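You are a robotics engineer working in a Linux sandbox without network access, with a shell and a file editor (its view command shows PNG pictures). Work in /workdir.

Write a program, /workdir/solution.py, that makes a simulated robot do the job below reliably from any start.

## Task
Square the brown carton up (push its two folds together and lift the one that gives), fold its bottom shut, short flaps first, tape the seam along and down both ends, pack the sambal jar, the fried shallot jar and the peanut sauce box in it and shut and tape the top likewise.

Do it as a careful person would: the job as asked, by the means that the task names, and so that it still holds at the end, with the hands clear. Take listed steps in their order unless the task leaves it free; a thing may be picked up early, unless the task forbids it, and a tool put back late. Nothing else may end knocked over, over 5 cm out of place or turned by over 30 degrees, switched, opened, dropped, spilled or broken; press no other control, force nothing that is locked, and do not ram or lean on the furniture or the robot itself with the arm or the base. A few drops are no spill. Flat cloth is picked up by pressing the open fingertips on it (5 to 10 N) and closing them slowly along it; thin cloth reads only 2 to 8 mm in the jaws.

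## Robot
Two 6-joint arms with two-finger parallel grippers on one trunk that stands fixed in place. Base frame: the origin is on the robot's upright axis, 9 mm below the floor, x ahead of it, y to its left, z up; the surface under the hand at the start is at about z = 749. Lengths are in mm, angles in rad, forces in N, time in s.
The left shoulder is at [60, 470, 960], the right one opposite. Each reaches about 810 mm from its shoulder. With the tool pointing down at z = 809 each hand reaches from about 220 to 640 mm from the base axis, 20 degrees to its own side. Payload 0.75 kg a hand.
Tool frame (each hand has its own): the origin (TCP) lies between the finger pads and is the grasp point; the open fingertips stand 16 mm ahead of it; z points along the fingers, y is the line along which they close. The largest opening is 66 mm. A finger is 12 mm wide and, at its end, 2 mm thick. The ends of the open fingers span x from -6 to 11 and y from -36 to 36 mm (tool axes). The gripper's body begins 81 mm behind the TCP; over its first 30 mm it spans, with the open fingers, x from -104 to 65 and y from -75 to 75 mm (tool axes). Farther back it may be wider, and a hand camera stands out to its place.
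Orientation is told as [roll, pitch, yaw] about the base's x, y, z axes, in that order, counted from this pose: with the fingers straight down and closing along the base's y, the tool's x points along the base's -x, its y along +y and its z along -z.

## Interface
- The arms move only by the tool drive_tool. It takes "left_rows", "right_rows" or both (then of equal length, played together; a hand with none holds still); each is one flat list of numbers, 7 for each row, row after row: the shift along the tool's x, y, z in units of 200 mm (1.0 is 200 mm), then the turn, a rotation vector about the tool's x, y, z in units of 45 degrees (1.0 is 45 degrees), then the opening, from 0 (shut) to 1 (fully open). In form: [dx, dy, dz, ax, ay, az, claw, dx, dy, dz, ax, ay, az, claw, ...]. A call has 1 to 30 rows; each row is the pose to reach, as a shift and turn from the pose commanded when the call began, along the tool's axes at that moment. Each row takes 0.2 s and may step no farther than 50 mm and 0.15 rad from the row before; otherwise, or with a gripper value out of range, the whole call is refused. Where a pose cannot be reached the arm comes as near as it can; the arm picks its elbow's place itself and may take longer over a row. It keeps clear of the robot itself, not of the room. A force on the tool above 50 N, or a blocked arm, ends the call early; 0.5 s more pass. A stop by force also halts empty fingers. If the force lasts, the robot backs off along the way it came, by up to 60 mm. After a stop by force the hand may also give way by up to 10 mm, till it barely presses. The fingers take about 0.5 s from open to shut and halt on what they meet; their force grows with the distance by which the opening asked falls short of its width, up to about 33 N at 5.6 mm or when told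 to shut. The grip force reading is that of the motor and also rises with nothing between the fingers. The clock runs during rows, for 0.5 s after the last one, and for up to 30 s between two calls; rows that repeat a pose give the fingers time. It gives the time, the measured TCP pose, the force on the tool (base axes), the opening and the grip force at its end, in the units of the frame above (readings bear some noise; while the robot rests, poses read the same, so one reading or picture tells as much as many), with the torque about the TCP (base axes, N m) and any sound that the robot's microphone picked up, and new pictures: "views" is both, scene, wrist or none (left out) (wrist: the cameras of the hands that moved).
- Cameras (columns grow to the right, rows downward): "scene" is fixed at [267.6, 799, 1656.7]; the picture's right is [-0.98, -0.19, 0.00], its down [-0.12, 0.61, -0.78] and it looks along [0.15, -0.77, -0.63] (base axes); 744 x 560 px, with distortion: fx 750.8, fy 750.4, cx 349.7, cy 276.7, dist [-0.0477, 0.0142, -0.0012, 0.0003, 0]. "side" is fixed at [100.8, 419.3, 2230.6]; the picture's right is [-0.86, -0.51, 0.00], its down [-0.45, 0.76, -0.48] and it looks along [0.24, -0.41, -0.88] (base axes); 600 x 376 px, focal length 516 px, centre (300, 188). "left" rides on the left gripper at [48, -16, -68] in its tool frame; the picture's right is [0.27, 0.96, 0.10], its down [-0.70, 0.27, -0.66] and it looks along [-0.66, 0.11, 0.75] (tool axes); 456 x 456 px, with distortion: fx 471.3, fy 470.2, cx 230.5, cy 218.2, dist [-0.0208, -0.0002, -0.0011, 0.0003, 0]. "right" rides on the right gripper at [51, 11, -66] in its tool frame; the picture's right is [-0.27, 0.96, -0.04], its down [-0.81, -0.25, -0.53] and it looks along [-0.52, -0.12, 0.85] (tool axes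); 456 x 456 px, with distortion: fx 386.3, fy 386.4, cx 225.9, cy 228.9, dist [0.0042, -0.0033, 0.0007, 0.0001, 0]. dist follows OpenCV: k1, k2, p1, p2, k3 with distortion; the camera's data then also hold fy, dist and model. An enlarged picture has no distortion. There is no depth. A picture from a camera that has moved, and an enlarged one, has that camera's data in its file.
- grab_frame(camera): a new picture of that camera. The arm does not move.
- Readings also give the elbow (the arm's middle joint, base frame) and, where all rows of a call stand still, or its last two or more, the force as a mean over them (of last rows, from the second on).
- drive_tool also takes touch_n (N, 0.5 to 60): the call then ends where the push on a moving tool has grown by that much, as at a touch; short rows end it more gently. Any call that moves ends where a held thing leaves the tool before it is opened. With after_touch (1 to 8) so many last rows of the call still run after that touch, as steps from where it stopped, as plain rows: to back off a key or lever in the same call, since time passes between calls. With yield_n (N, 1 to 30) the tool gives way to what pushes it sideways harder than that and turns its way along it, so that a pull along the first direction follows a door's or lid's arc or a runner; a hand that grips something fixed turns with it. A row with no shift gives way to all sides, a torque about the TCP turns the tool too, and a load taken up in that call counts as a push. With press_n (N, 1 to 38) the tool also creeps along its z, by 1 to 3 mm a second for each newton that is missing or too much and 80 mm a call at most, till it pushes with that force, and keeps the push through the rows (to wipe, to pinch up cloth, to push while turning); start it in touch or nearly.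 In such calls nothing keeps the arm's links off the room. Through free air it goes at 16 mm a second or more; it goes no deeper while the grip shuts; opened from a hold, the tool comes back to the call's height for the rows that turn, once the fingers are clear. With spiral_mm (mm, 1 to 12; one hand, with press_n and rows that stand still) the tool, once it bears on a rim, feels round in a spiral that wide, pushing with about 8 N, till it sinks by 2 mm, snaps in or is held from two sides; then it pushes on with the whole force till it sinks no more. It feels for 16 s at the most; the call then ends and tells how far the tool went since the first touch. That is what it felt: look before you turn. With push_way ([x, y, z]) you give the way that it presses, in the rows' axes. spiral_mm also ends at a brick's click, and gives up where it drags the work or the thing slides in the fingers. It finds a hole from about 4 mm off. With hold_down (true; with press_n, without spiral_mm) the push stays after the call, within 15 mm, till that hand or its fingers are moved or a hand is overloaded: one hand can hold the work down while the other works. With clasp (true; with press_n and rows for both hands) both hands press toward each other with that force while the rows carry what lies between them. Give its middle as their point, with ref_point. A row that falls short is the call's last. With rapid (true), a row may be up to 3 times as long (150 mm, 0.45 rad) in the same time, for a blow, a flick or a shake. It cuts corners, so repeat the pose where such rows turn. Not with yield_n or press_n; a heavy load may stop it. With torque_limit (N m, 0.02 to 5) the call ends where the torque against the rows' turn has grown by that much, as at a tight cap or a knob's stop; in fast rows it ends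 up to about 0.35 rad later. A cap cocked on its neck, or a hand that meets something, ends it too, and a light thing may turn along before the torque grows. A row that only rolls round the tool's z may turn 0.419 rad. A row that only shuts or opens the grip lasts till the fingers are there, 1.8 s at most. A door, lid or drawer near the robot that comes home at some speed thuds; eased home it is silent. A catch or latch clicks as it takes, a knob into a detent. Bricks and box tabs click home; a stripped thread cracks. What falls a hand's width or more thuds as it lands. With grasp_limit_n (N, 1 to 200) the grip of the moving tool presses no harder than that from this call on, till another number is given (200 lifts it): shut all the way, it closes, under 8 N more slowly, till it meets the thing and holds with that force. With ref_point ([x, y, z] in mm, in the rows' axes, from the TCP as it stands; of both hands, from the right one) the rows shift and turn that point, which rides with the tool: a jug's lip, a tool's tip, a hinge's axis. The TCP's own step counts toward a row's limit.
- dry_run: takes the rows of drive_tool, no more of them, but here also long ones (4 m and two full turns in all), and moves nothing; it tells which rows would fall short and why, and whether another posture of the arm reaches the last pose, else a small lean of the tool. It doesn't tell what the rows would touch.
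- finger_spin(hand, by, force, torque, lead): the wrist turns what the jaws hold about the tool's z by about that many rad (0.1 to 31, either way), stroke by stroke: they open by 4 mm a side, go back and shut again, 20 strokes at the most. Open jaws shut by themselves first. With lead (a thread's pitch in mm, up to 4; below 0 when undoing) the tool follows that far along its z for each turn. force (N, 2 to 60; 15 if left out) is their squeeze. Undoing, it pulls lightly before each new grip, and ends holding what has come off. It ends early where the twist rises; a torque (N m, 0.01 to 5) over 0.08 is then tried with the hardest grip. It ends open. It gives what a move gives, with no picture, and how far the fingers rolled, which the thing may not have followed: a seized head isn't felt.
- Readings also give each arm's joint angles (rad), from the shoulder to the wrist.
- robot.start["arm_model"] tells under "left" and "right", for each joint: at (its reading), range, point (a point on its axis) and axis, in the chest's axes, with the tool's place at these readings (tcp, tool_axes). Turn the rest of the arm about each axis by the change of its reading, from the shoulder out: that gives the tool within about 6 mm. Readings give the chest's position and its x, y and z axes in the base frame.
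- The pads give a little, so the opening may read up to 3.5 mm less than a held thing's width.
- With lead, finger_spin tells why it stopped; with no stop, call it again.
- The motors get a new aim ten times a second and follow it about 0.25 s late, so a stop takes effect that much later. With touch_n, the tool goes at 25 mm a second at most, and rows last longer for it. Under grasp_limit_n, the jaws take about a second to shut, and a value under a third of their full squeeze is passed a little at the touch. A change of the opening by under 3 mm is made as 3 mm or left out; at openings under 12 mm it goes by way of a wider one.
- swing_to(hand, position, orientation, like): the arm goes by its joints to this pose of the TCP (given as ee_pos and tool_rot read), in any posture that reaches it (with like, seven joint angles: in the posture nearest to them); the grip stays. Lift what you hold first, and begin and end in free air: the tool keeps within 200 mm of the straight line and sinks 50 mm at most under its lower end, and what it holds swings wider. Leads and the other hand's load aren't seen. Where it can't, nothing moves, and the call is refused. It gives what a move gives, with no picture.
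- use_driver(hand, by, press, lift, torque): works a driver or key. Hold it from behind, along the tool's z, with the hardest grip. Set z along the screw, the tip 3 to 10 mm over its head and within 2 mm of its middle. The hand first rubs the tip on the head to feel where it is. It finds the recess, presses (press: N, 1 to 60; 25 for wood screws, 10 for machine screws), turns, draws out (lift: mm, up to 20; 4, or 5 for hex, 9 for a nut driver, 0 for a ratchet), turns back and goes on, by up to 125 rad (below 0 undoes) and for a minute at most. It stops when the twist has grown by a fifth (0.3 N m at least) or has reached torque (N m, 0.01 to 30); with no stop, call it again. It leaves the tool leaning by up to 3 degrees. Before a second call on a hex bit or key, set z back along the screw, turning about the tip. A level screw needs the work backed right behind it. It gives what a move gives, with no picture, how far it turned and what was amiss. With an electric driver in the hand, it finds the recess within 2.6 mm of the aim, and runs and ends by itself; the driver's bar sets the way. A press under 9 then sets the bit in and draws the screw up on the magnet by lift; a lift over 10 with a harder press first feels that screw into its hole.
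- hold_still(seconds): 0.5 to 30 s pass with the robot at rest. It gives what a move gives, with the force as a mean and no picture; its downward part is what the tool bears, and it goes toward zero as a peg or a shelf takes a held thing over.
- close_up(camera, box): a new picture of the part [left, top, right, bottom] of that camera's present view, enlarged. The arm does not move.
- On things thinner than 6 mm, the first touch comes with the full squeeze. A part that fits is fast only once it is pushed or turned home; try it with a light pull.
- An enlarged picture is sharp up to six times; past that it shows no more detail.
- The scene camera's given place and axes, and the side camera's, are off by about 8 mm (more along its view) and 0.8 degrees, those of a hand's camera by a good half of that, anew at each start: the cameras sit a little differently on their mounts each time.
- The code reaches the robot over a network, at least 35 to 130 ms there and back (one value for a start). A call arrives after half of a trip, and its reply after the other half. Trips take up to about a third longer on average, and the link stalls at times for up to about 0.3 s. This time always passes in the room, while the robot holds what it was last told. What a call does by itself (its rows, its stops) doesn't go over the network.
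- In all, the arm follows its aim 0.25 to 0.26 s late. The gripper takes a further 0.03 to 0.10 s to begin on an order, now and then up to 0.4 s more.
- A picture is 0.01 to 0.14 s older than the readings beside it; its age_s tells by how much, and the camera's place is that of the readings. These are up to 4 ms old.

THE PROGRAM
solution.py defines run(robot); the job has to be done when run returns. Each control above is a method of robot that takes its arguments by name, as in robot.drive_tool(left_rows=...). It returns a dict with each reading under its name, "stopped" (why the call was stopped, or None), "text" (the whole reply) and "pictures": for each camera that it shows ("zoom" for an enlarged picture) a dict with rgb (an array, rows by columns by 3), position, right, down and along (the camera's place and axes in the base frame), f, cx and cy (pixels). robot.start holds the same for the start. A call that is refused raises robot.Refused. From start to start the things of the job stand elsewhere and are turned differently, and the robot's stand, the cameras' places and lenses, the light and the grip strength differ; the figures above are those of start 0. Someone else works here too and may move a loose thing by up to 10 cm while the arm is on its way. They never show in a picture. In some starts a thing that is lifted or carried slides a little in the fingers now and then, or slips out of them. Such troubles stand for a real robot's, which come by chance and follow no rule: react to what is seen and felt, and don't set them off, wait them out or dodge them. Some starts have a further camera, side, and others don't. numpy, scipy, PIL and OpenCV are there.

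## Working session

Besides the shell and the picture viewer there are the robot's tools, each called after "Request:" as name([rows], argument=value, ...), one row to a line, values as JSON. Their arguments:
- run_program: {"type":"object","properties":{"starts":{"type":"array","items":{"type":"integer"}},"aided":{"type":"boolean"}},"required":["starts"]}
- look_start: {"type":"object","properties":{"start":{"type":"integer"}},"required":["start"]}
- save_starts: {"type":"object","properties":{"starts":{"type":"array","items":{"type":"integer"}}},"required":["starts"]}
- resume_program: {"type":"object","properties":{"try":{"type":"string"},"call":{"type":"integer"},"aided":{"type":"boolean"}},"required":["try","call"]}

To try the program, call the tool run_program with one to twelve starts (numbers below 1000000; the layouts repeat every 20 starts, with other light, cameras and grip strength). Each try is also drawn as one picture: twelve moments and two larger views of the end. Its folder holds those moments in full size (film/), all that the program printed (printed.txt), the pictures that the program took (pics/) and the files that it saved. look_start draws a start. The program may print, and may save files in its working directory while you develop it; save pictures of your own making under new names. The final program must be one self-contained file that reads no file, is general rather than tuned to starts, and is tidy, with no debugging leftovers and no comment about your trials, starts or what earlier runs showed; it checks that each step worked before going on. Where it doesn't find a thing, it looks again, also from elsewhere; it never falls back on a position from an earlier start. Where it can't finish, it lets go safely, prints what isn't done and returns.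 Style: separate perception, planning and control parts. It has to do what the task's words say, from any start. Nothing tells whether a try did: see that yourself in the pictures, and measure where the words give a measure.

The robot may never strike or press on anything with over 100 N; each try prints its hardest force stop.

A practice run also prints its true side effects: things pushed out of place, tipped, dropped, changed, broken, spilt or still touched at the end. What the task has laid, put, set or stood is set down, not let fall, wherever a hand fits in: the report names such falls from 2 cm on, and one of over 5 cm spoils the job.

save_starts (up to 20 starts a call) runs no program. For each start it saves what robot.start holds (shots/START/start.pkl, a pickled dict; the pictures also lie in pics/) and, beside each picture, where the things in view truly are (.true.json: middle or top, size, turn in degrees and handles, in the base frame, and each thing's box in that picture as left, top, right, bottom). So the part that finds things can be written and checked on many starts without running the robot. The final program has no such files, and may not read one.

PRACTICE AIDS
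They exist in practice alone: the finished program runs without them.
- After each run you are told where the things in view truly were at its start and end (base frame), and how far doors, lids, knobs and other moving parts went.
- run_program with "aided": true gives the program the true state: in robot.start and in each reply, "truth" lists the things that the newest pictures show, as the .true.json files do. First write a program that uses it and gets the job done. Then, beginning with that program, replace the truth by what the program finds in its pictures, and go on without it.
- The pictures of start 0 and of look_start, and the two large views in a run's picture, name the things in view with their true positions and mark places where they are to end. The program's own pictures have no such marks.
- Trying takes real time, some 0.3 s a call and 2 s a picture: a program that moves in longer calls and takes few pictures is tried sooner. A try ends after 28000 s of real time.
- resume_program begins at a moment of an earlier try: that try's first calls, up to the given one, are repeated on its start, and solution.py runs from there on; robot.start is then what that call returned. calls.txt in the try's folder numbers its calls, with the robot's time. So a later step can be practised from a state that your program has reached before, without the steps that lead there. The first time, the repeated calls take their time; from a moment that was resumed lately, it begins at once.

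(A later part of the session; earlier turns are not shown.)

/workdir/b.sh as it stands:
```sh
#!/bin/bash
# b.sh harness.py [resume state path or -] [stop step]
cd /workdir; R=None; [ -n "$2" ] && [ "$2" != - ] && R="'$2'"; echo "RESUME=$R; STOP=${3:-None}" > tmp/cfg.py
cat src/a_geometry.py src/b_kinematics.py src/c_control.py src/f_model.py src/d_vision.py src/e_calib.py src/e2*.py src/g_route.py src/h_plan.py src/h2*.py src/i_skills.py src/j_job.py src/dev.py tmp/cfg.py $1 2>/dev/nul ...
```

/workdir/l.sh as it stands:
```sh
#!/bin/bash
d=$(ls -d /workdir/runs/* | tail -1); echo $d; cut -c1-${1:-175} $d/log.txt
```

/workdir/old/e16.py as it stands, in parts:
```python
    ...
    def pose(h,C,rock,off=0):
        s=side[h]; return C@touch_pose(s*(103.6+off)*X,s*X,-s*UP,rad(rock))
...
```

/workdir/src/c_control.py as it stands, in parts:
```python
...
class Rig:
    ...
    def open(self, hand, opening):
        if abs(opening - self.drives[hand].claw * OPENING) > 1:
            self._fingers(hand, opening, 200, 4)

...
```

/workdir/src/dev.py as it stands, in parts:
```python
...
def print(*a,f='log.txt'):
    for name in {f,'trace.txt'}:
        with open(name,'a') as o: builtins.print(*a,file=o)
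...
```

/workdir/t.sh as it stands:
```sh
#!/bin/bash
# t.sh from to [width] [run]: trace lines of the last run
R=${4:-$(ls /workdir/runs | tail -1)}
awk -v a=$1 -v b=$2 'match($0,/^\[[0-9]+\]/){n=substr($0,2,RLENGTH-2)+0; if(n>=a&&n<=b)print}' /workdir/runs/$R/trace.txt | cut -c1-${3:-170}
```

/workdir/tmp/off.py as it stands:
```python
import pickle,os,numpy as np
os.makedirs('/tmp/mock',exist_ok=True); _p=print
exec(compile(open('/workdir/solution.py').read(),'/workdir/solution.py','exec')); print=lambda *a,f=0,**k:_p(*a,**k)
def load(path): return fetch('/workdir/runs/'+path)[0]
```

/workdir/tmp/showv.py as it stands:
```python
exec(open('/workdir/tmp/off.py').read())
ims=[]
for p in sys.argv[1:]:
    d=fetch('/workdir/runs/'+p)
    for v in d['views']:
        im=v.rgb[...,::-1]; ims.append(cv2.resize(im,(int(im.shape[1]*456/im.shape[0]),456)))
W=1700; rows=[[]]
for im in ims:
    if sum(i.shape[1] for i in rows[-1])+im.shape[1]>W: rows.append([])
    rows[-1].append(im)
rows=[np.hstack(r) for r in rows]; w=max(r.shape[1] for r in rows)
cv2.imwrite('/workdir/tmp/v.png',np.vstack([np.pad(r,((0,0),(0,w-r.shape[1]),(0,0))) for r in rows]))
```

```bash
cd /workdir; ./l.sh 250; ./t.sh 500 570 | cut -d' ' -f1,3- | grep -v "p(0,0,0) o[0-9]* $"
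```

```text
/workdir/runs/053_start11
500-526 to_taping 45s C(419,-53,798) y-64 t0 s0 f(87,50,87,48) 
  !! 578 ['heard: snap']
526-595 tape 212s C(419,-53,797) y-64 t0 s0 f(90,90,90,90) samb(374,0,792)t0 shal(433,-120,792)t0 sauc(405,-58,772)t0 tape(521,-505,777)t0
595-597 put_gun_back 5s C? samb(374,0,792)t0 shal(433,-120,792)t0 sauc(405,-58,772)t0 tape(521,-505,777)t0
[512] C(419,15,797) y-89 t0 s0 f(87,50,87,48) |l e(2,0,0) p(0,-11,0) o60 |r e(1,0,1) p(0,11,0) o60 
[513] C(419,15,797) y-89 t0 s0 f(87,50,87,48) |l e(2,0,0) p(0,-11,0) o60 |r e(1,1,1) p(0,11,0) o60 
[514] C(419,-53,798) y-64 t0 s0 f(87,50,87,48) |l e(2,2,0) p(5,-10,0) o60 |r e(-1,2,1) p(-5,10,0) o60 
[515] C(419,-53,797) y-64 t0 s0 f(87,50,87,48) |l e(2,2,0) p(5,-10,0) o60 |r e(0,2,1) p(-5,10,0) o60 
[533] C(419,-53,798) y-64 t0 s0 f(87,50,87,48) |r e(-1,1,-1) p(0,0,0) o22 rigid(402,-40,62) true(402,-40,64) tw(0,0) 
[534] C(419,-53,798) y-64 t0 s0 f(87,50,87,48) |l e(-1,1,0) p(0,0,0) o66 rigid(402,-39,62) true(402,-40,64) tw(0,0) 
[536] C(419,-53,797) y-64 t0 s0 f(90,90,90,90) |l e(-3,1,0) p(0,0,-14) o64 rigid(402,-40,62) true(404,-40,66) tw(0,1) 
[537] C(419,-53,797) y-64 t0 s0 f(90,90,90,90) |r e(-2,0,-2) p(0,0,0) o22 rigid(143,-2,0) true(141,-1,2) tw(0,0) 
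[538] C(419,-53,797) y-64 t0 s0 f(90,90,90,90) |r e(0,-2,-1) p(0,0,0) o22 rigid(146,-1,1) true(143,0,3) tw(0,0) 
[539] C(419,-53,797) y-64 t0 s0 f(90,90,90,90) |r e(0,0,-1) p(0,0,0) o22 rigid(144,-1,2) true(142,3,4) tw(0,1) 
[540] C(419,-53,797) y-64 t0 s0 f(90,90,90,90) |r e(1,0,-3) p(0,0,0) o22 rigid(117,-1,0) true(115,1,2) tw(0,0) 
[541] C(419,-53,797) y-64 t0 s0 f(90,90,90,90) |r e(-2,4,-2) p(-2,4,0) o22 rigid(110,-1,0) true(114,1,1) tw(1,1) rip
[542] C(419,-53,797) y-64 t0 s0 f(90,90,90,90) |r e(-3,6,-3) p(-2,4,0) o22 rigid(105,-2,18) true(114,1,19) tw(3,1) rip
[543] C(419,-53,797) y-64 t0 s0 f(90,90,90,90) |r e(-5,5,-4) p(-2,4,0) o22 rigid(106,-4,36) true(116,-2,36) tw(4,0) 
[544] C(419,-53,797) y-64 t0 s0 f(90,90,90,90) |r e(-5,6,-3) p(-2,4,0) o22 rigid(105,-4,39) true(115,-2,39) tw(4,1) rip
[545] C(419,-53,797) y-64 t0 s0 f(90,90,90,90) |r e(-1,1,-2) p(0,0,0) o22 rigid(114,-3,41) true(116,0,41) tw(1,1) 
[546] C(419,-53,797) y-64 t0 s0 f(90,90,90,90) |r e(0,0,-3) p(0,0,0) o22 rigid(91,-2,71) true(89,2,71) tw(0,1) 
[547] C(419,-53,797) y-64 t0 s0 f(90,90,90,90) |r e(0,0,-1) p(0,0,0) o22 rigid(91,-1,72) true(89,1,73) tw(0,0) 
[548] C(419,-53,797) y-64 t0 s0 f(90,90,90,90) |r e(0,0,-1) p(0,0,0) o22 rigid(91,-1,72) true(89,1,73) tw(0,0) 
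[549] C(419,-53,797) y-64 t0 s0 f(90,90,90,90) |r e(0,1,0) p(0,0,0) o22 rigid(90,0,74) true(89,3,74) tw(0,1) 
[550] C(419,-53,797) y-64 t0 s0 f(90,90,90,90) |r e(0,2,2) p(0,0,0) o22 rigid(88,2,64) true(88,4,65) tw(0,0) 
[551] C(419,-53,797) y-64 t0 s0 f(90,90,90,90) |r e(0,2,-1) p(0,0,-7) o22 rigid(89,0,62) true(89,2,62) tw(0,0) rip
[552] C(419,-53,797) y-64 t0 s0 f(90,90,90,90) |r e(2,-1,-1) p(0,0,-7) o22 rigid(73,0,61) true(71,1,62) tw(0,0) rip
[553] C(419,-53,797) y-64 t0 s0 f(90,90,90,90) |r e(2,-1,-1) p(0,0,-7) o22 rigid(53,1,62) true(50,5,62) tw(0,1) rip
[554] C(419,-53,797) y-64 t0 s0 f(90,90,90,90) |r e(1,0,-1) p(0,0,-7) o22 rigid(33,1,61) true(31,3,62) tw(0,0) rip
[555] C(419,-53,797) y-64 t0 s0 f(90,90,90,90) |r e(2,0,-1) p(0,0,-7) o22 rigid(10,2,62) true(9,3,62) tw(0,0) rip
[556] C(419,-53,797) y-64 t0 s0 f(90,90,90,90) |l e(0,-1,0) p(0,0,0) o66 rigid(10,2,62) true(9,3,62) tw(0,0) 
[557] C(419,-53,797) y-64 t0 s0 f(90,90,90,90) |l e(1,-1,1) p(0,0,0) o66 rigid(10,2,62) true(7,4,63) tw(-1,1) 
[558] C(419,-53,797) y-64 t0 s0 f(90,90,90,90) |l e(0,0,1) p(0,0,0) o0 rigid(10,2,62) true(9,3,62) tw(0,0) 
[559] C(419,-53,797) y-64 t0 s0 f(90,90,90,90) |l e(0,1,0) p(0,0,0) o0 rigid(10,2,62) true(7,4,63) tw(-1,1) 
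[560] C(419,-53,797) y-64 t0 s0 f(90,90,90,90) |l e(1,0,1) p(0,0,0) o0 rigid(10,2,62) true(7,4,63) tw(-1,1) 
[561] C(419,-53,797) y-64 t0 s0 f(90,90,90,90) |l e(-1,1,-4) p(0,0,-12) o0 rigid(10,2,62) true(7,4,63) tw(-1,1) 
[562] C(419,-53,797) y-64 t0 s0 f(90,90,90,90) |r e(2,0,0) p(0,0,-7) o22 rigid(-10,1,62) true(-12,2,62) tw(0,0) rip
[563] C(419,-53,797) y-64 t0 s0 f(90,90,90,90) |r e(2,0,-1) p(0,0,-7) o22 rigid(-29,1,62) true(-31,3,63) tw(0,0) rip
[564] C(419,-53,797) y-64 t0 s0 f(90,90,90,90) |r e(2,0,-1) p(0,0,-7) o22 rigid(-49,1,62) true(-49,3,62) tw(0,1) rip
[565] C(419,-53,797) y-64 t0 s0 f(90,90,90,90) |r e(1,0,-1) p(0,0,-7) o22 rigid(-69,0,62) true(-72,2,62) tw(0,0) rip
[566] C(419,-53,797) y-64 t0 s0 f(90,90,90,90) |r e(1,0,-1) p(0,0,-7) o22 rigid(-90,0,62) true(-93,1,63) tw(0,0) rip
[567] C(419,-53,797) y-64 t0 s0 f(90,90,90,90) |r e(0,1,-1) p(0,0,0) o22 rigid(-92,0,62) true(-95,3,62) tw(0,1) 
[568] C(419,-53,797) y-64 t0 s0 f(90,90,90,90) |r e(-3,1,-4) p(0,0,0) o22 rigid(-128,-3,39) true(-130,-1,38) tw(-1,0) 
[569] C(419,-53,797) y-64 t0 s0 f(90,90,90,90) |r e(4,-2,-1) p(0,0,0) o22 rigid(-121,1,44) true(-123,4,44) tw(0,1) 
[570] C(419,-53,797) y-64 t0 s0 f(90,90,90,90) |r e(-3,2,2) p(0,0,0) o22 rigid(-127,-1,47) true(-130,2,46) tw(0,1) 
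```

View /workdir/runs/053_start11/film.png

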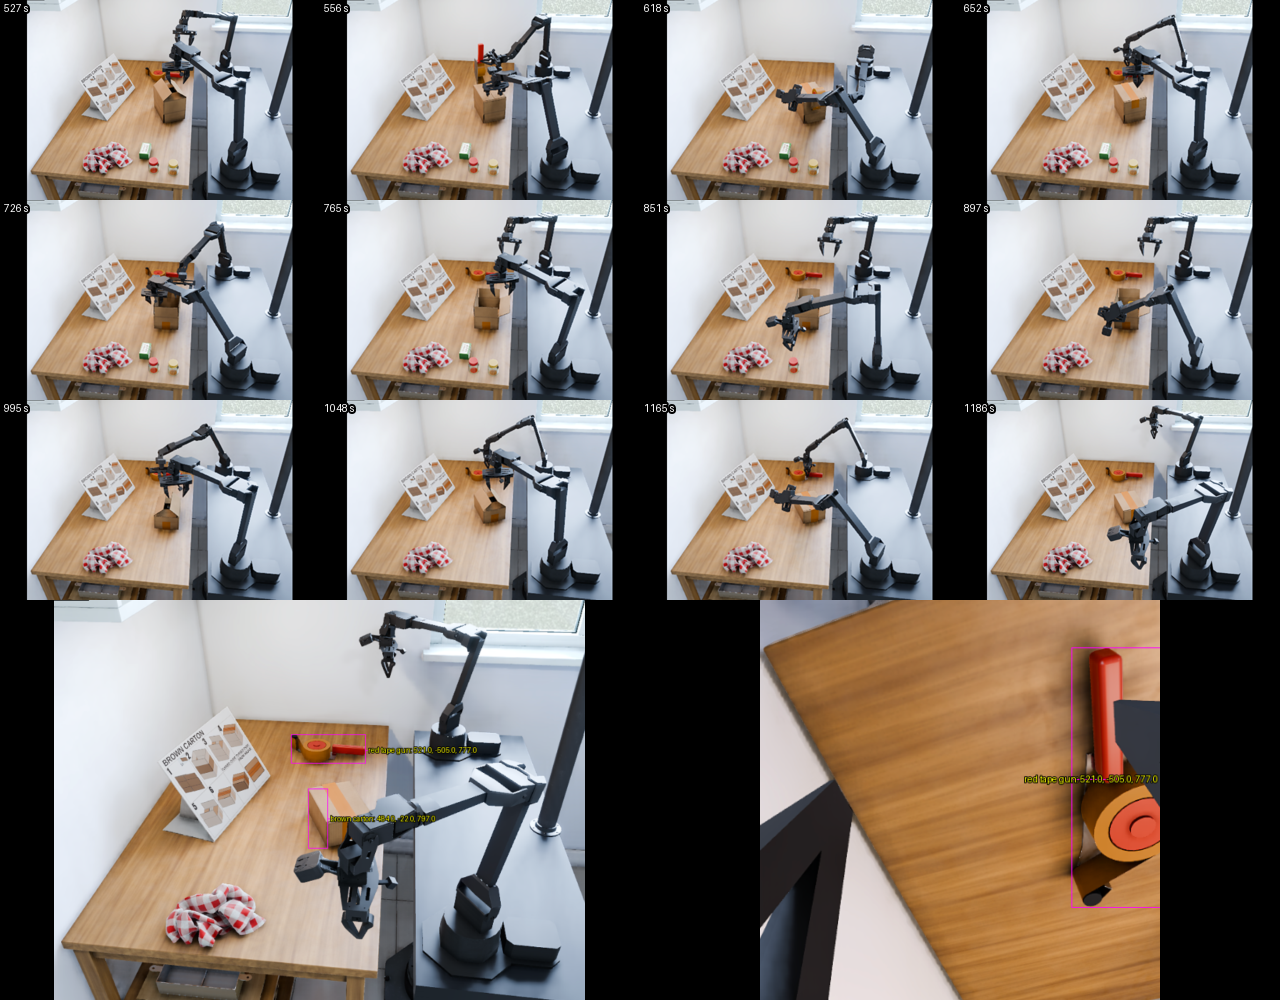

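```bash
cd /workdir && ./b.sh exp/stub.py - 3
```

```text
(no output)
```

Request:
run_program(starts=[0,3,8,9,12,14], aided=true)

```text
start 0: the program ran to its end; ended at 244 s after 122 calls; force stops 0; side effects: none; picture: runs/054_start0/film.png
truly, at the start (base frame, mm): brown carton middle [470.0, -225.0, 750.0], turned -113.0 degrees; sambal jar middle [459.0, 84.0, 785.0], turned -77.0 degrees; brown carton inside top [431.0, -209.0, 822.0], turned -113.0 degrees; fried shallot jar middle [437.0, -6.0, 785.0], turned -99.0 degrees; peanut sauce box middle [567.0, 11.0, 768.0], turned -53.0 degrees; brown carton left bottom flap middle [408.0, -166.0, 757.0], turned to 0.0 degrees (shut 90.0, open 0.0); brown carton front bottom flap middle [393.0, -193.0, 750.0], turned to 0.0 degrees (shut 90.0, open 0.0); brown carton back bottom flap middle [338.0, -321.0, 759.0], turned to 0.0 degrees (shut 90.0, open 0.0); brown carton left wall middle [482.0, -198.0, 757.0], turned to 2.0 degrees (shut 90.0, open 0.0); brown carton back wall middle [415.0, -354.0, 759.0], turned to 178.0 degrees (shut 90.0, open 0.0); brown carton left top flap middle [555.0, -229.0, 757.0], turned to 0.0 degrees (shut 90.0, open 0.0); brown carton front top flap middle [547.0, -258.0, 750.0], turned to 0.0 degrees (shut 90.0, open 0.0); brown carton back top flap middle [492.0, -387.0, 759.0], turned to 0.0 degrees (shut 90.0, open 0.0)
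truly, at the end (base frame, mm): brown carton middle [419.0, -49.0, 750.0], turned -86.0 degrees; sambal jar middle [492.0, 327.0, 785.0], turned -51.0 degrees; brown carton inside top [377.0, -52.0, 822.0], turned -86.0 degrees; fried shallot jar middle [561.0, 262.0, 785.0], turned -68.0 degrees; peanut sauce box middle [365.0, 293.0, 768.0], turned 0.0 degrees; brown carton right bottom flap middle [352.0, -225.0, 753.0], turned to -0.0 degrees (shut 90.0, open 0.0); brown carton left bottom flap middle [337.0, -25.0, 757.0], turned to 0.0 degrees (shut 90.0, open 0.0); brown carton left wall middle [417.0, -19.0, 757.0], turned to 2.0 degrees (shut 90.0, open 0.0); brown carton back bottom flap middle [346.0, -195.0, 759.0], turned to 0.0 degrees (shut 90.0, open 0.0); brown carton right wall middle [432.0, -219.0, 753.0], turned to 2.0 degrees (shut 90.0, open 0.0); brown carton back wall middle [429.0, -189.0, 759.0], turned to 178.0 degrees (shut 90.0, open 0.0); brown carton front bottom flap middle [336.0, -55.0, 750.0], turned to 0.0 degrees (shut 90.0, open 0.0); brown carton left top flap middle [497.0, -13.0, 757.0], turned to 0.0 degrees (shut 90.0, open 0.0); brown carton right top flap middle [511.0, -213.0, 753.0], turned to -0.0 degrees (shut 90.0, open 0.0); brown carton front top flap middle [503.0, -43.0, 750.0], turned to 0.0 degrees (shut 90.0, open 0.0); brown carton back top flap middle [513.0, -183.0, 759.0], turned to 0.0 degrees (shut 90.0, open 0.0)
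truly, parts that move: brown carton left bottom flap turns from 90 (shut) to 0 (open) degrees: 0 at the start, 0 to 0 on the way, 0 at the end; brown carton front bottom flap turns from 90 (shut) to 0 (open) degrees: 0 at the start, 0 to 0 on the way, 0 at the end; brown carton back bottom flap turns from 90 (shut) to 0 (open) degrees: 0 at the start, 0 to 0 on the way, 0 at the end; brown carton left wall turns from 90 (shut) to 0 (open) degrees: 2 at the start, 2 to 2 on the way, 2 at the end; brown carton back wall turns from 90 (shut) to 0 (open) degrees: 178 at the start, 178 to 178 on the way, 178 at the end; brown carton left top flap turns from 90 (shut) to 0 (open) degrees: 0 at the start, 0 to 0 on the way, 0 at the end; brown carton front top flap turns from 90 (shut) to 0 (open) degrees: 0 at the start, 0 to 0 on the way, 0 at the end; brown carton back top flap turns from 90 (shut) to 0 (open) degrees: 0 at the start, 0 to 0 on the way, 0 at the end

start 3: the program ran to its end; ended at 264 s after 125 calls; force stops 0; side effects: tape gun was pushed out of place; picture: runs/054_start3/film.png
truly, at the start (base frame, mm): brown carton middle [388.0, 18.0, 748.0], turned -61.0 degrees; sambal jar middle [327.0, 201.0, 783.0], turned -98.0 degrees; brown carton inside top [351.0, -2.0, 819.0], turned -61.0 degrees; fried shallot jar middle [276.0, 249.0, 783.0], turned -99.0 degrees; peanut sauce box middle [472.0, 241.0, 766.0], turned 111.0 degrees; brown carton front bottom flap middle [314.0, -23.0, 748.0], turned to 0.0 degrees (shut 90.0, open 0.0); brown carton left bottom flap middle [303.0, 6.0, 754.0], turned to 0.0 degrees (shut 90.0, open 0.0); brown carton back bottom flap middle [382.0, -145.0, 757.0], turned to 0.0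 degrees (shut 90.0, open 0.0); brown carton left wall middle [373.0, 44.0, 754.0], turned to 2.0 degrees (shut 90.0, open 0.0); brown carton back wall middle [455.0, -105.0, 757.0], turned to 178.0 degrees (shut 90.0, open 0.0); brown carton left top flap middle [443.0, 83.0, 754.0], turned to 0.0 degrees (shut 90.0, open 0.0); brown carton front top flap middle [461.0, 58.0, 748.0], turned to 0.0 degrees (shut 90.0, open 0.0); brown carton back top flap middle [529.0, -64.0, 757.0], turned to 0.0 degrees (shut 90.0, open 0.0); red tape gun middle [492.0, -331.0, 775.0], turned 65.0 degrees; checked tea towel middle [552.0, 524.0, 769.0], its own corners [[517.0, 593.0, 747.0], [633.0, 598.0, 747.0], [559.0, 464.0, 747.0], [419.0, 485.0, 747.0]], 21% lying open; carton leaflet middle [752.0, -10.0, 879.0], turned -82.0 degrees
truly, at the end (base frame, mm): brown carton middle [414.0, -49.0, 748.0], turned -79.0 degrees; sambal jar middle [342.0, 434.0, 783.0], turned -60.0 degrees; brown carton inside top [372.0, -57.0, 819.0], turned -79.0 degrees; fried shallot jar middle [277.0, 291.0, 783.0], turned -92.0 degrees; peanut sauce box middle [497.0, 305.0, 766.0], turned -180.0 degrees; brown carton right bottom flap middle [367.0, -231.0, 750.0], turned to -0.0 degrees (shut 90.0, open 0.0); brown carton left wall middle [408.0, -19.0, 754.0], turned to 2.0 degrees (shut 90.0, open 0.0); brown carton back bottom flap middle [358.0, -202.0, 757.0], turned to 0.0 degrees (shut 90.0, open 0.0); brown carton left bottom flap middle [329.0, -34.0, 754.0], turned to 0.0 degrees (shut 90.0, open 0.0); brown carton left top flap middle [486.0, -4.0, 754.0], turned to 0.0 degrees (shut 90.0, open 0.0); brown carton right wall middle [446.0, -216.0, 750.0], turned to 2.0 degrees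 (shut 90.0, open 0.0); brown carton front bottom flap middle [331.0, -64.0, 748.0], turned to 0.0 degrees (shut 90.0, open 0.0); brown carton back wall middle [440.0, -186.0, 757.0], turned to 178.0 degrees (shut 90.0, open 0.0); brown carton front top flap middle [496.0, -33.0, 748.0], turned to 0.0 degrees (shut 90.0, open 0.0); brown carton right top flap middle [524.0, -200.0, 750.0], turned to -0.0 degrees (shut 90.0, open 0.0); brown carton back top flap middle [523.0, -170.0, 757.0], turned to 0.0 degrees (shut 90.0, open 0.0)
truly, parts that move: brown carton front bottom flap turns from 90 (shut) to 0 (open) degrees: 0 at the start, 0 to 0 on the way, 0 at the end; brown carton left bottom flap turns from 90 (shut) to 0 (open) degrees: 0 at the start, 0 to 0 on the way, 0 at the end; brown carton back bottom flap turns from 90 (shut) to 0 (open) degrees: 0 at the start, 0 to 0 on the way, 0 at the end; brown carton left wall turns from 90 (shut) to 0 (open) degrees: 2 at the start, 2 to 2 on the way, 2 at the end; brown carton back wall turns from 90 (shut) to 0 (open) degrees: 178 at the start, 178 to 178 on the way, 178 at the end; brown carton left top flap turns from 90 (shut) to 0 (open) degrees: 0 at the start, 0 to 0 on the way, 0 at the end; brown carton front top flap turns from 90 (shut) to 0 (open) degrees: 0 at the start, 0 to 0 on the way, 0 at the end; brown carton back top flap turns from 90 (shut) to 0 (open) degrees: 0 at the start, 0 to 0 on the way, 0 at the end

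start 8: the program ran to its end; ended at 199 s after 103 calls; force stops 0; side effects: sambal jar broken; sambal jar was dropped, not set down; picture: runs/054_start8/film.png
truly, at the start (base frame, mm): brown carton middle [393.0, -310.0, 750.0], turned -87.0 degrees; sambal jar middle [392.0, -70.0, 784.0], turned -83.0 degrees; brown carton inside top [351.0, -312.0, 821.0], turned -87.0 degrees; fried shallot jar middle [473.0, 34.0, 784.0], turned -104.0 degrees; peanut sauce box middle [548.0, -51.0, 768.0], turned -120.0 degrees; brown carton back bottom flap middle [316.0, -454.0, 759.0], turned to 0.0 degrees (shut 90.0, open 0.0); brown carton back wall middle [400.0, -450.0, 759.0], turned to 178.0 degrees (shut 90.0, open 0.0); brown carton front bottom flap middle [309.0, -314.0, 750.0], turned to 0.0 degrees (shut 90.0, open 0.0); brown carton left bottom flap middle [312.0, -284.0, 756.0], turned to 0.0 degrees (shut 90.0, open 0.0); brown carton left wall middle [391.0, -280.0, 756.0], turned to 2.0 degrees (shut 90.0, open 0.0); brown carton back top flap middle [483.0, -446.0, 759.0], turned to 0.0 degrees (shut 90.0, open 0.0); brown carton front top flap middle [477.0, -306.0, 750.0], turned to 0.0 degrees (shut 90.0, open 0.0); brown carton left top flap middle [471.0, -276.0, 756.0], turned to 0.0 degrees (shut 90.0, open 0.0); red tape gun middle [438.0, -643.0, 777.0], turned 12.0 degrees
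truly, at the end (base frame, mm): brown carton middle [393.0, -310.0, 750.0], turned -87.0 degrees; sambal jar middle [-8197.0, 2322.0, -60015.0], turned -48.0 degrees; brown carton inside top [351.0, -312.0, 821.0], turned -87.0 degrees; fried shallot jar middle [514.0, 252.0, 784.0], turned -83.0 degrees; peanut sauce box middle [624.0, -20.0, 768.0], turned -123.0 degrees; brown carton left top flap middle [471.0, -276.0, 756.0], turned to 0.0 degrees (shut 90.0, open 0.0); brown carton front top flap middle [477.0, -306.0, 750.0], turned to 0.0 degrees (shut 90.0, open 0.0); brown carton left wall middle [391.0, -280.0, 756.0], turned to 2.0 degrees (shut 90.0, open 0.0); checked tea towel middle [781.0, 142.0, 771.0], its own corners [[772.0, 219.0, 749.0], [882.0, 184.0, 749.0], [767.0, 83.0, 749.0], [642.0, 152.0, 749.0]], 21% lying open; brown carton left bottom flap middle [312.0, -284.0, 756.0], turned to 0.0 degrees (shut 90.0, open 0.0); brown carton front bottom flap middle [309.0, -314.0, 750.0], turned to 0.0 degrees (shut 90.0, open 0.0); carton leaflet middle [786.0, -362.0, 881.0], turned -97.0 degrees; brown carton back top flap middle [483.0, -446.0, 759.0], turned to 0.0 degrees (shut 90.0, open 0.0); brown carton back wall middle [400.0, -450.0, 759.0], turned to 178.0 degrees (shut 90.0, open 0.0)
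truly, parts that move: brown carton back bottom flap turns from 90 (shut) to 0 (open) degrees: 0 at the start, 0 to 0 on the way, 0 at the end; brown carton back wall turns from 90 (shut) to 0 (open) degrees: 178 at the start, 178 to 178 on the way, 178 at the end; brown carton front bottom flap turns from 90 (shut) to 0 (open) degrees: 0 at the start, 0 to 0 on the way, 0 at the end; brown carton left bottom flap turns from 90 (shut) to 0 (open) degrees: 0 at the start, 0 to 0 on the way, 0 at the end; brown carton left wall turns from 90 (shut) to 0 (open) degrees: 2 at the start, 2 to 2 on the way, 2 at the end; brown carton back top flap turns from 90 (shut) to 0 (open) degrees: 0 at the start, 0 to 0 on the way, 0 at the end; brown carton front top flap turns from 90 (shut) to 0 (open) degrees: 0 at the start, 0 to 0 on the way, 0 at the end; brown carton left top flap turns from 90 (shut) to 0 (open) degrees: 0 at the start, 0 to 0 on the way, 0 at the end

start 9: the program ran to its end; ended at 139 s after 64 calls; force stops 0; side effects: none; picture: runs/054_start9/film.png
truly, at the start (base frame, mm): sambal jar middle [460.0, -77.0, 779.0], turned -101.0 degrees; brown carton inside top [418.0, -255.0, 814.0], turned -107.0 degrees; fried shallot jar middle [497.0, 16.0, 779.0], turned -116.0 degrees; peanut sauce box middle [620.0, -63.0, 759.0], turned -11.0 degrees; brown carton back bottom flap middle [337.0, -377.0, 751.0], turned to 0.0 degrees (shut 90.0, open 0.0); brown carton left bottom flap middle [391.0, -215.0, 748.0], turned to 0.0 degrees (shut 90.0, open 0.0); brown carton right bottom flap middle [332.0, -407.0, 744.0], turned to -0.0 degrees (shut 90.0, open 0.0); brown carton back wall middle [417.0, -401.0, 751.0],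 turned to 178.0 degrees (shut 90.0, open 0.0); brown carton front bottom flap middle [378.0, -243.0, 742.0], turned to 0.0 degrees (shut 90.0, open 0.0); brown carton right wall middle [408.0, -430.0, 744.0], turned to 2.0 degrees (shut 90.0, open 0.0); brown carton left wall middle [467.0, -238.0, 748.0], turned to 2.0 degrees (shut 90.0, open 0.0); brown carton back top flap middle [498.0, -426.0, 751.0], turned to 0.0 degrees (shut 90.0, open 0.0); brown carton right top flap middle [485.0, -453.0, 744.0], turned to -0.0 degrees (shut 90.0, open 0.0); brown carton front top flap middle [538.0, -292.0, 742.0], turned to 0.0 degrees (shut 90.0, open 0.0); brown carton left top flap middle [543.0, -262.0, 748.0], turned to 0.0 degrees (shut 90.0, open 0.0)
truly, at the end (base frame, mm): sambal jar middle [460.0, -77.0, 779.0], turned -101.0 degrees; brown carton inside top [418.0, -255.0, 814.0], turned -107.0 degrees; fried shallot jar middle [499.0, 20.0, 779.0], turned -113.0 degrees; peanut sauce box middle [620.0, -63.0, 759.0], turned -11.0 degrees; brown carton left bottom flap middle [391.0, -215.0, 748.0], turned to 0.0 degrees (shut 90.0, open 0.0); brown carton left wall middle [467.0, -238.0, 748.0], turned to 2.0 degrees (shut 90.0, open 0.0); brown carton left top flap middle [543.0, -262.0, 748.0], turned to 0.0 degrees (shut 90.0, open 0.0); brown carton front bottom flap middle [378.0, -243.0, 742.0], turned to 0.0 degrees (shut 90.0, open 0.0); brown carton front top flap middle [538.0, -292.0, 742.0], turned to 0.0 degrees (shut 90.0, open 0.0); checked tea towel middle [801.0, 140.0, 763.0], its own corners [[792.0, 216.0, 741.0], [902.0, 182.0, 741.0], [788.0, 80.0, 741.0], [663.0, 147.0, 741.0]], 21% lying open; brown carton back wall middle [417.0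, -401.0, 751.0], turned to 178.0 degrees (shut 90.0, open 0.0); brown carton back bottom flap middle [337.0, -377.0, 751.0], turned to 0.0 degrees (shut 90.0, open 0.0); brown carton back top flap middle [498.0, -426.0, 751.0], turned to 0.0 degrees (shut 90.0, open 0.0); brown carton right wall middle [408.0, -430.0, 744.0], turned to 2.0 degrees (shut 90.0, open 0.0); brown carton right bottom flap middle [332.0, -407.0, 744.0], turned to -0.0 degrees (shut 90.0, open 0.0)
truly, parts that move: brown carton back bottom flap turns from 90 (shut) to 0 (open) degrees: 0 at the start, 0 to 0 on the way, 0 at the end; brown carton left bottom flap turns from 90 (shut) to 0 (open) degrees: 0 at the start, 0 to 0 on the way, 0 at the end; brown carton right bottom flap turns from 90 (shut) to 0 (open) degrees: -0 at the start, -0 to -0 on the way, -0 at the end; brown carton back wall turns from 90 (shut) to 0 (open) degrees: 178 at the start, 178 to 178 on the way, 178 at the end; brown carton front bottom flap turns from 90 (shut) to 0 (open) degrees: 0 at the start, 0 to 0 on the way, 0 at the end; brown carton right wall turns from 90 (shut) to 0 (open) degrees: 2 at the start, 2 to 2 on the way, 2 at the end; brown carton left wall turns from 90 (shut) to 0 (open) degrees: 2 at the start, 2 to 2 on the way, 2 at the end; brown carton back top flap turns from 90 (shut) to 0 (open) degrees: 0 at the start, 0 to 0 on the way, 0 at the end

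start 12: the program ran to its end; ended at 283 s after 134 calls; force stops 0; side effects: none; picture: runs/054_start12/film.png
truly, at the start (base frame, mm): sambal jar middle [313.0, -93.0, 774.0], turned -83.0 degrees; brown carton inside top [294.0, -321.0, 812.0], turned -97.0 degrees; fried shallot jar middle [337.0, 57.0, 774.0], turned -127.0 degrees; peanut sauce box middle [454.0, -33.0, 759.0], turned -122.0 degrees; brown carton left wall middle [339.0, -296.0, 746.0], turned to 2.0 degrees (shut 90.0, open 0.0); brown carton back wall middle [320.0, -465.0, 749.0], turned to 178.0 degrees (shut 90.0, open 0.0); brown carton left top flap middle [419.0, -305.0, 746.0], turned to 0.0 degrees (shut 90.0, open 0.0); brown carton left bottom flap middle [260.0, -287.0, 746.0], turned to 0.0 degrees (shut 90.0, open 0.0); brown carton front top flap middle [419.0, -336.0, 740.0], turned to 0.0 degrees (shut 90.0, open 0.0); brown carton front bottom flap middle [253.0, -316.0, 740.0], turned to 0.0 degrees (shut 90.0, open 0.0); brown carton back top flap middle [403.0, -475.0, 749.0], turned to 0.0 degrees (shut 90.0, open 0.0); brown carton back bottom flap middle [237.0, -455.0, 749.0], turned to 0.0 degrees (shut 90.0, open 0.0); brown carton right wall middle [316.0, -495.0, 742.0], turned to 2.0 degrees (shut 90.0, open 0.0); brown carton right top flap middle [396.0, -504.0, 742.0], turned to -0.0 degrees (shut 90.0, open 0.0); brown carton right bottom flap middle [237.0, -486.0, 742.0], turned to -0.0 degrees (shut 90.0, open 0.0); checked tea towel middle [641.0, 174.0, 761.0], its own corners [[628.0, 250.0, 739.0], [740.0, 221.0, 739.0], [630.0, 114.0, 739.0], [502.0, 176.0, 739.0]], 21% lying open
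truly, at the end (base frame, mm): brown carton middle [428.0, -49.0, 740.0], turned -86.0 degrees; sambal jar middle [574.0, 277.0, 774.0], turned -38.0 degrees; brown carton inside top [386.0, -52.0, 812.0], turned -86.0 degrees; fried shallot jar middle [490.0, 293.0, 774.0], turned -94.0 degrees; peanut sauce box middle [360.0, 295.0, 759.0], turned 179.0 degrees; brown carton left bottom flap middle [346.0, -25.0, 746.0], turned to 0.0 degrees (shut 90.0, open 0.0); brown carton right bottom flap middle [361.0, -225.0, 742.0], turned to -0.0 degrees (shut 90.0, open 0.0); brown carton left wall middle [426.0, -19.0, 746.0], turned to 2.0 degrees (shut 90.0, open 0.0); brown carton back bottom flap middle [355.0, -195.0, 749.0], turned to 0.0 degrees (shut 90.0, open 0.0); brown carton right wall middle [441.0, -219.0, 742.0], turned to 2.0 degrees (shut 90.0, open 0.0); brown carton front bottom flap middle [344.0, -55.0, 740.0], turned to 0.0 degrees (shut 90.0, open 0.0); brown carton back wall middle [438.0, -189.0, 749.0], turned to 178.0 degrees (shut 90.0, open 0.0); brown carton left top flap middle [505.0, -13.0, 746.0], turned to 0.0 degrees (shut 90.0, open 0.0); brown carton right top flap middle [520.0, -213.0, 742.0], turned to -0.0 degrees (shut 90.0, open 0.0); brown carton front top flap middle [512.0, -43.0, 740.0], turned to 0.0 degrees (shut 90.0, open 0.0); brown carton back top flap middle [522.0, -182.0, 749.0], turned to 0.0 degrees (shut 90.0, open 0.0)
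truly, parts that move: brown carton left wall turns from 90 (shut) to 0 (open) degrees: 2 at the start, 2 to 2 on the way, 2 at the end; brown carton back wall turns from 90 (shut) to 0 (open) degrees: 178 at the start, 178 to 178 on the way, 178 at the end; brown carton left top flap turns from 90 (shut) to 0 (open) degrees: 0 at the start, 0 to 0 on the way, 0 at the end; brown carton left bottom flap turns from 90 (shut) to 0 (open) degrees: 0 at the start, 0 to 0 on the way, 0 at the end; brown carton front top flap turns from 90 (shut) to 0 (open) degrees: 0 at the start, 0 to 0 on the way, 0 at the end; brown carton front bottom flap turns from 90 (shut) to 0 (open) degrees: 0 at the start, 0 to 0 on the way, 0 at the end; brown carton back top flap turns from 90 (shut) to 0 (open) degrees: 0 at the start, 0 to 0 on the way, 0 at the end; brown carton back bottom flap turns from 90 (shut) to 0 (open) degrees: 0 at the start, 0 to 0 on the way, 0 at the end

start 14: the program ran to its end; ended at 145 s after 69 calls; force stops 0; side effects: none; picture: runs/054_start14/film.png
truly, at the start (base frame, mm): brown carton middle [390.0, -155.0, 745.0], turned 3.0 degrees; sambal jar middle [391.0, 184.0, 779.0], turned -125.0 degrees; brown carton inside top [393.0, -198.0, 816.0], turned 3.0 degrees; fried shallot jar middle [335.0, 94.0, 779.0], turned -96.0 degrees; peanut sauce box middle [435.0, 120.0, 764.0], turned -151.0 degrees; brown carton left top flap middle [356.0, -77.0, 751.0], turned to 0.0 degrees (shut 90.0, open 0.0); brown carton front top flap middle [386.0, -72.0, 745.0], turned to 0.0 degrees (shut 90.0, open 0.0); brown carton left bottom flap middle [365.0, -237.0, 751.0], turned to 0.0 degrees (shut 90.0, open 0.0);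 brown carton front bottom flap middle [395.0, -239.0, 745.0], turned to 0.0 degrees (shut 90.0, open 0.0); brown carton left wall middle [360.0, -157.0, 751.0], turned to 2.0 degrees (shut 90.0, open 0.0); brown carton back top flap middle [525.0, -64.0, 753.0], turned to 0.0 degrees (shut 90.0, open 0.0); brown carton back bottom flap middle [535.0, -231.0, 753.0], turned to 0.0 degrees (shut 90.0, open 0.0); brown carton back wall middle [530.0, -148.0, 753.0], turned to 178.0 degrees (shut 90.0, open 0.0); red tape gun middle [365.0, -541.0, 772.0], turned 52.0 degrees
truly, at the end (base frame, mm): brown carton middle [390.0, -155.0, 745.0], turned 3.0 degrees; sambal jar middle [391.0, 184.0, 779.0], turned -123.0 degrees; brown carton inside top [393.0, -198.0, 816.0], turned 3.0 degrees; fried shallot jar middle [335.0, 94.0, 779.0], turned -96.0 degrees; peanut sauce box middle [435.0, 120.0, 764.0], turned -151.0 degrees; brown carton front top flap middle [386.0, -72.0, 745.0], turned to 0.0 degrees (shut 90.0, open 0.0); brown carton left top flap middle [356.0, -77.0, 751.0], turned to 0.0 degrees (shut 90.0, open 0.0); brown carton back top flap middle [525.0, -64.0, 753.0], turned to 0.0 degrees (shut 90.0, open 0.0); checked tea towel middle [637.0, 365.0, 765.0], its own corners [[617.0, 439.0, 744.0], [731.0, 420.0, 744.0], [632.0, 304.0, 744.0], [498.0, 353.0, 744.0]], 21% lying open; brown carton right top flap middle [556.0, -66.0, 747.0], turned to -0.0 degrees (shut 90.0, open 0.0); brown carton left wall middle [360.0, -157.0, 751.0], turned to 2.0 degrees (shut 90.0, open 0.0); brown carton back wall middle [530.0, -148.0, 753.0], turned to 178.0 degrees (shut 90.0, open 0.0); brown carton left bottom flap middle [365.0, -237.0, 751.0], turned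 to 0.0 degrees (shut 90.0, open 0.0); brown carton back bottom flap middle [535.0, -231.0, 753.0], turned to 0.0 degrees (shut 90.0, open 0.0); brown carton front bottom flap middle [395.0, -239.0, 745.0], turned to 0.0 degrees (shut 90.0, open 0.0)
truly, parts that move: brown carton left top flap turns from 90 (shut) to 0 (open) degrees: 0 at the start, 0 to 0 on the way, 0 at the end; brown carton front top flap turns from 90 (shut) to 0 (open) degrees: 0 at the start, 0 to 0 on the way, 0 at the end; brown carton left bottom flap turns from 90 (shut) to 0 (open) degrees: 0 at the start, 0 to 0 on the way, 0 at the end; brown carton front bottom flap turns from 90 (shut) to 0 (open) degrees: 0 at the start, 0 to 0 on the way, 0 at the end; brown carton left wall turns from 90 (shut) to 0 (open) degrees: 2 at the start, 2 to 2 on the way, 2 at the end; brown carton back top flap turns from 90 (shut) to 0 (open) degrees: 0 at the start, 0 to 0 on the way, 0 at the end; brown carton back bottom flap turns from 90 (shut) to 0 (open) degrees: 0 at the start, 0 to 0 on the way, 0 at the end; brown carton back wall turns from 90 (shut) to 0 (open) degrees: 178 at the start, 178 to 178 on the way, 178 at the end
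```

```bash
cd /workdir; cat > ls.sh <<'E'
#!/bin/bash
# ls.sh n [width]: logs of the last n runs
for R in $(ls /workdir/runs | tail -$1); do echo "== $R"; grep -v "heard: snap'" /workdir/runs/$R/log.txt | cut -c1-${2:-260}; done
E
chmod +x ls.sh; ./ls.sh 6
```

```text
== 054_start0
calibrated 16 16 blank err [ 8.5  0.5 -1. ]
57-109 set_goods_aside 99s C(470,-225,822) y-113 t90 s88 f(0,0,0,0) samb(492,327,785)t0 shal(561,262,785)t0 sauc(365,293,768)t0 tape(494,-620,778)t0
109-109 set_gun_aside 0s C(470,-225,822) y-113 t90 s88 f(0,0,0,0) samb(492,327,785)t0 shal(561,262,785)t0 sauc(365,293,768)t0 tape(494,-620,778)t0
109-122 fetch_carton 25s C(419,-49,822) y-86 t90 s88 f(0,0,0,0) 
== 054_start12
calibrated 16 16 blank err [-0.7  2.9 -0.6]
56-119 set_goods_aside 128s C(336,-326,812) y-97 t90 s88 f(0,0,0,0) samb(574,277,774)t0 shal(490,293,774)t0 sauc(360,295,759)t0 tape(307,-756,767)t0
119-119 set_gun_aside 0s C(336,-326,812) y-97 t90 s88 f(0,0,0,0) samb(574,277,774)t0 shal(490,293,774)t0 sauc(360,295,759)t0 tape(307,-756,767)t0
119-134 fetch_carton 28s C(428,-49,812) y-86 t90 s88 f(0,0,0,0) 
== 054_start14
calibrated 16 16 blank err [-0.1  1.   0.7]
  !! 67 ['stopped in row 6 (left hand): the held thing left the tool; the commanded pose is now the measured one']
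59-67 set_goods_aside FAILED Stopped('stopped in row 6 (left hand): the held thing left the tool; the commanded pose is now the measured one') [('set_goods_aside', 1826), ('carry', 1516), ('move', 508), ('play', 491), ('_send', 427)] C(391,-155,817) y3 t90 s88
== 054_start3
calibrated 16 16 blank err [1.1 4.6 0.3]
56-97 set_goods_aside 83s C(388,18,820) y-61 t90 s88 f(0,0,0,0) samb(342,434,783)t0 shal(277,291,783)t0 sauc(497,305,766)t0 tape(492,-331,775)t0
97-107 set_gun_aside 23s C(388,18,820) y-61 t90 s88 f(0,0,0,0) samb(342,434,783)t0 shal(277,291,783)t0 sauc(497,305,766)t0 tape(425,-596,775)t0
107-125 fetch_carton 28s C(414,-49,820) y-79 t90 s88 f(0,0,0,0) 
== 054_start8
calibrated 16 16 blank err [ 1.9 -3.  -0.5]
  !! 94 ['heard: crash']
57-101 set_goods_aside FAILED Trouble('a way of the right hand is out of its reach') [('set_goods_aside', 1823), ('carry', 1511), ('move', 508), ('lines', 500)] C(393,-310,822) y-87 t90 s88 f(0,0,0,0)
== 054_start9
calibrated 16 16 blank err [ 5.9  4.4 -0.5]
  !! 62 ['stopped in row 6 (left hand): the held thing left the tool; the commanded pose is now the measured one']
56-62 set_goods_aside FAILED Stopped('stopped in row 6 (left hand): the held thing left the tool; the commanded pose is now the measured one') [('set_goods_aside', 1826), ('carry', 1516), ('move', 508), ('play', 491), ('_send', 427)] C(458,-267,814) y-107 t90 
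```

```bash
cd /workdir; ./t.sh 84 101 200 054_start8 | cut -d' ' -f1,2,8-; ./t.sh 57 62 200 054_start9 | cut -d' ' -f1,2,8-;  ./t.sh 60 67 200 054_start14 | cut -d' ' -f1,2,8-; cat > tmp/t1.py <<'E'
exec(open('/workdir/tmp/off.py').read())
job=load('054_start8/fail.pkl'); sc=job.scene
for g in sc.goods.values(): print(g.name,g.pose[:3,3])
E
python3 tmp/t1.py; python3 tmp/showv.py 054_start8/see*survey.pkl 2>&1 | tail -1; cd runs; python3 ../tmp/showv.py 054_start8/see*survey.pkl
```

```text
[84] carry:1512 |l e(-1,1,-4) p(0,0,0) o45 
[85] carry:1516 |l e(0,2,-9) p(0,0,0) o45 
[86] carry:1518 |l e(0,0,-2) p(0,0,0) o45 
[87] carry:1519 |l e(-2,1,-1) p(0,0,0) o45 
[88] carry:1519 |l e(1,1,2) p(0,0,0) o45 
[89] carry:1519 |l e(1,0,1) p(0,0,0) o45 
[90] carry:1519 |l e(-2,1,-1) p(0,0,0) o45 
[91] carry:1520 |l e(0,1,-2) p(0,0,0) o45 
[92] carry:1522 |l e(-2,2,-5) p(0,0,-4) o45 
[93] carry:1523 |l e(-1,1,-5) p(0,0,0) o45 
[94] carry:1523 |l e(-2,2,-5) p(0,0,0) o59 crash
[95] carry:1525 |l e(0,2,-1) p(0,0,0) o59 
[96] C(393,-310,822) e(1,-1,1) p(0,0,0) o59 
[97] carry:1507 |r e(-1,1,0) p(0,0,0) o66 
[98] carry:1508 |r e(-2,1,-1) p(0,0,0) o66 
[99] carry:1508 |r e(1,-1,1) p(0,0,0) o66 
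[100] carry:1508 |r e(0,0,0) p(0,0,0) o66 
[57] carry:1507 |l e(1,-1,0) p(0,0,0) o66 
[58] carry:1508 |l e(0,0,1) p(0,0,0) o66 
[60] carry:1511 |l e(1,0,1) p(0,0,0) o66 
[61] carry:1512 |l e(-1,0,-3) p(0,0,0) o42 
[62] carry:1516 |l e(0,-2,-24) p(0,0,0) o0 
[60] carry:1507 |l e(-1,-2,1) p(0,0,0) o66 
[61] carry:1508 |l e(-1,-2,0) p(0,0,0) o66 
[62] carry:1508 |l e(1,2,-1) p(0,0,0) o66 
[63] carry:1508 |l e(0,1,0) p(0,0,0) o66 
[65] carry:1511 |l e(-1,0,-1) p(0,0,0) o66 
[66] carry:1512 |l e(-2,0,-2) p(0,0,0) o43 
[67] carry:1516 |l e(1,-1,-28) p(0,0,0) o8 
fried shallot jar [520.  248.  747.5]
sambal jar [568.  296.  747.5]
peanut sauce box [625.9 -23.  747.5]
FileNotFoundError: [Errno 2] No such file or directory: '/workdir/runs/054_start8/see*survey.pkl'
```

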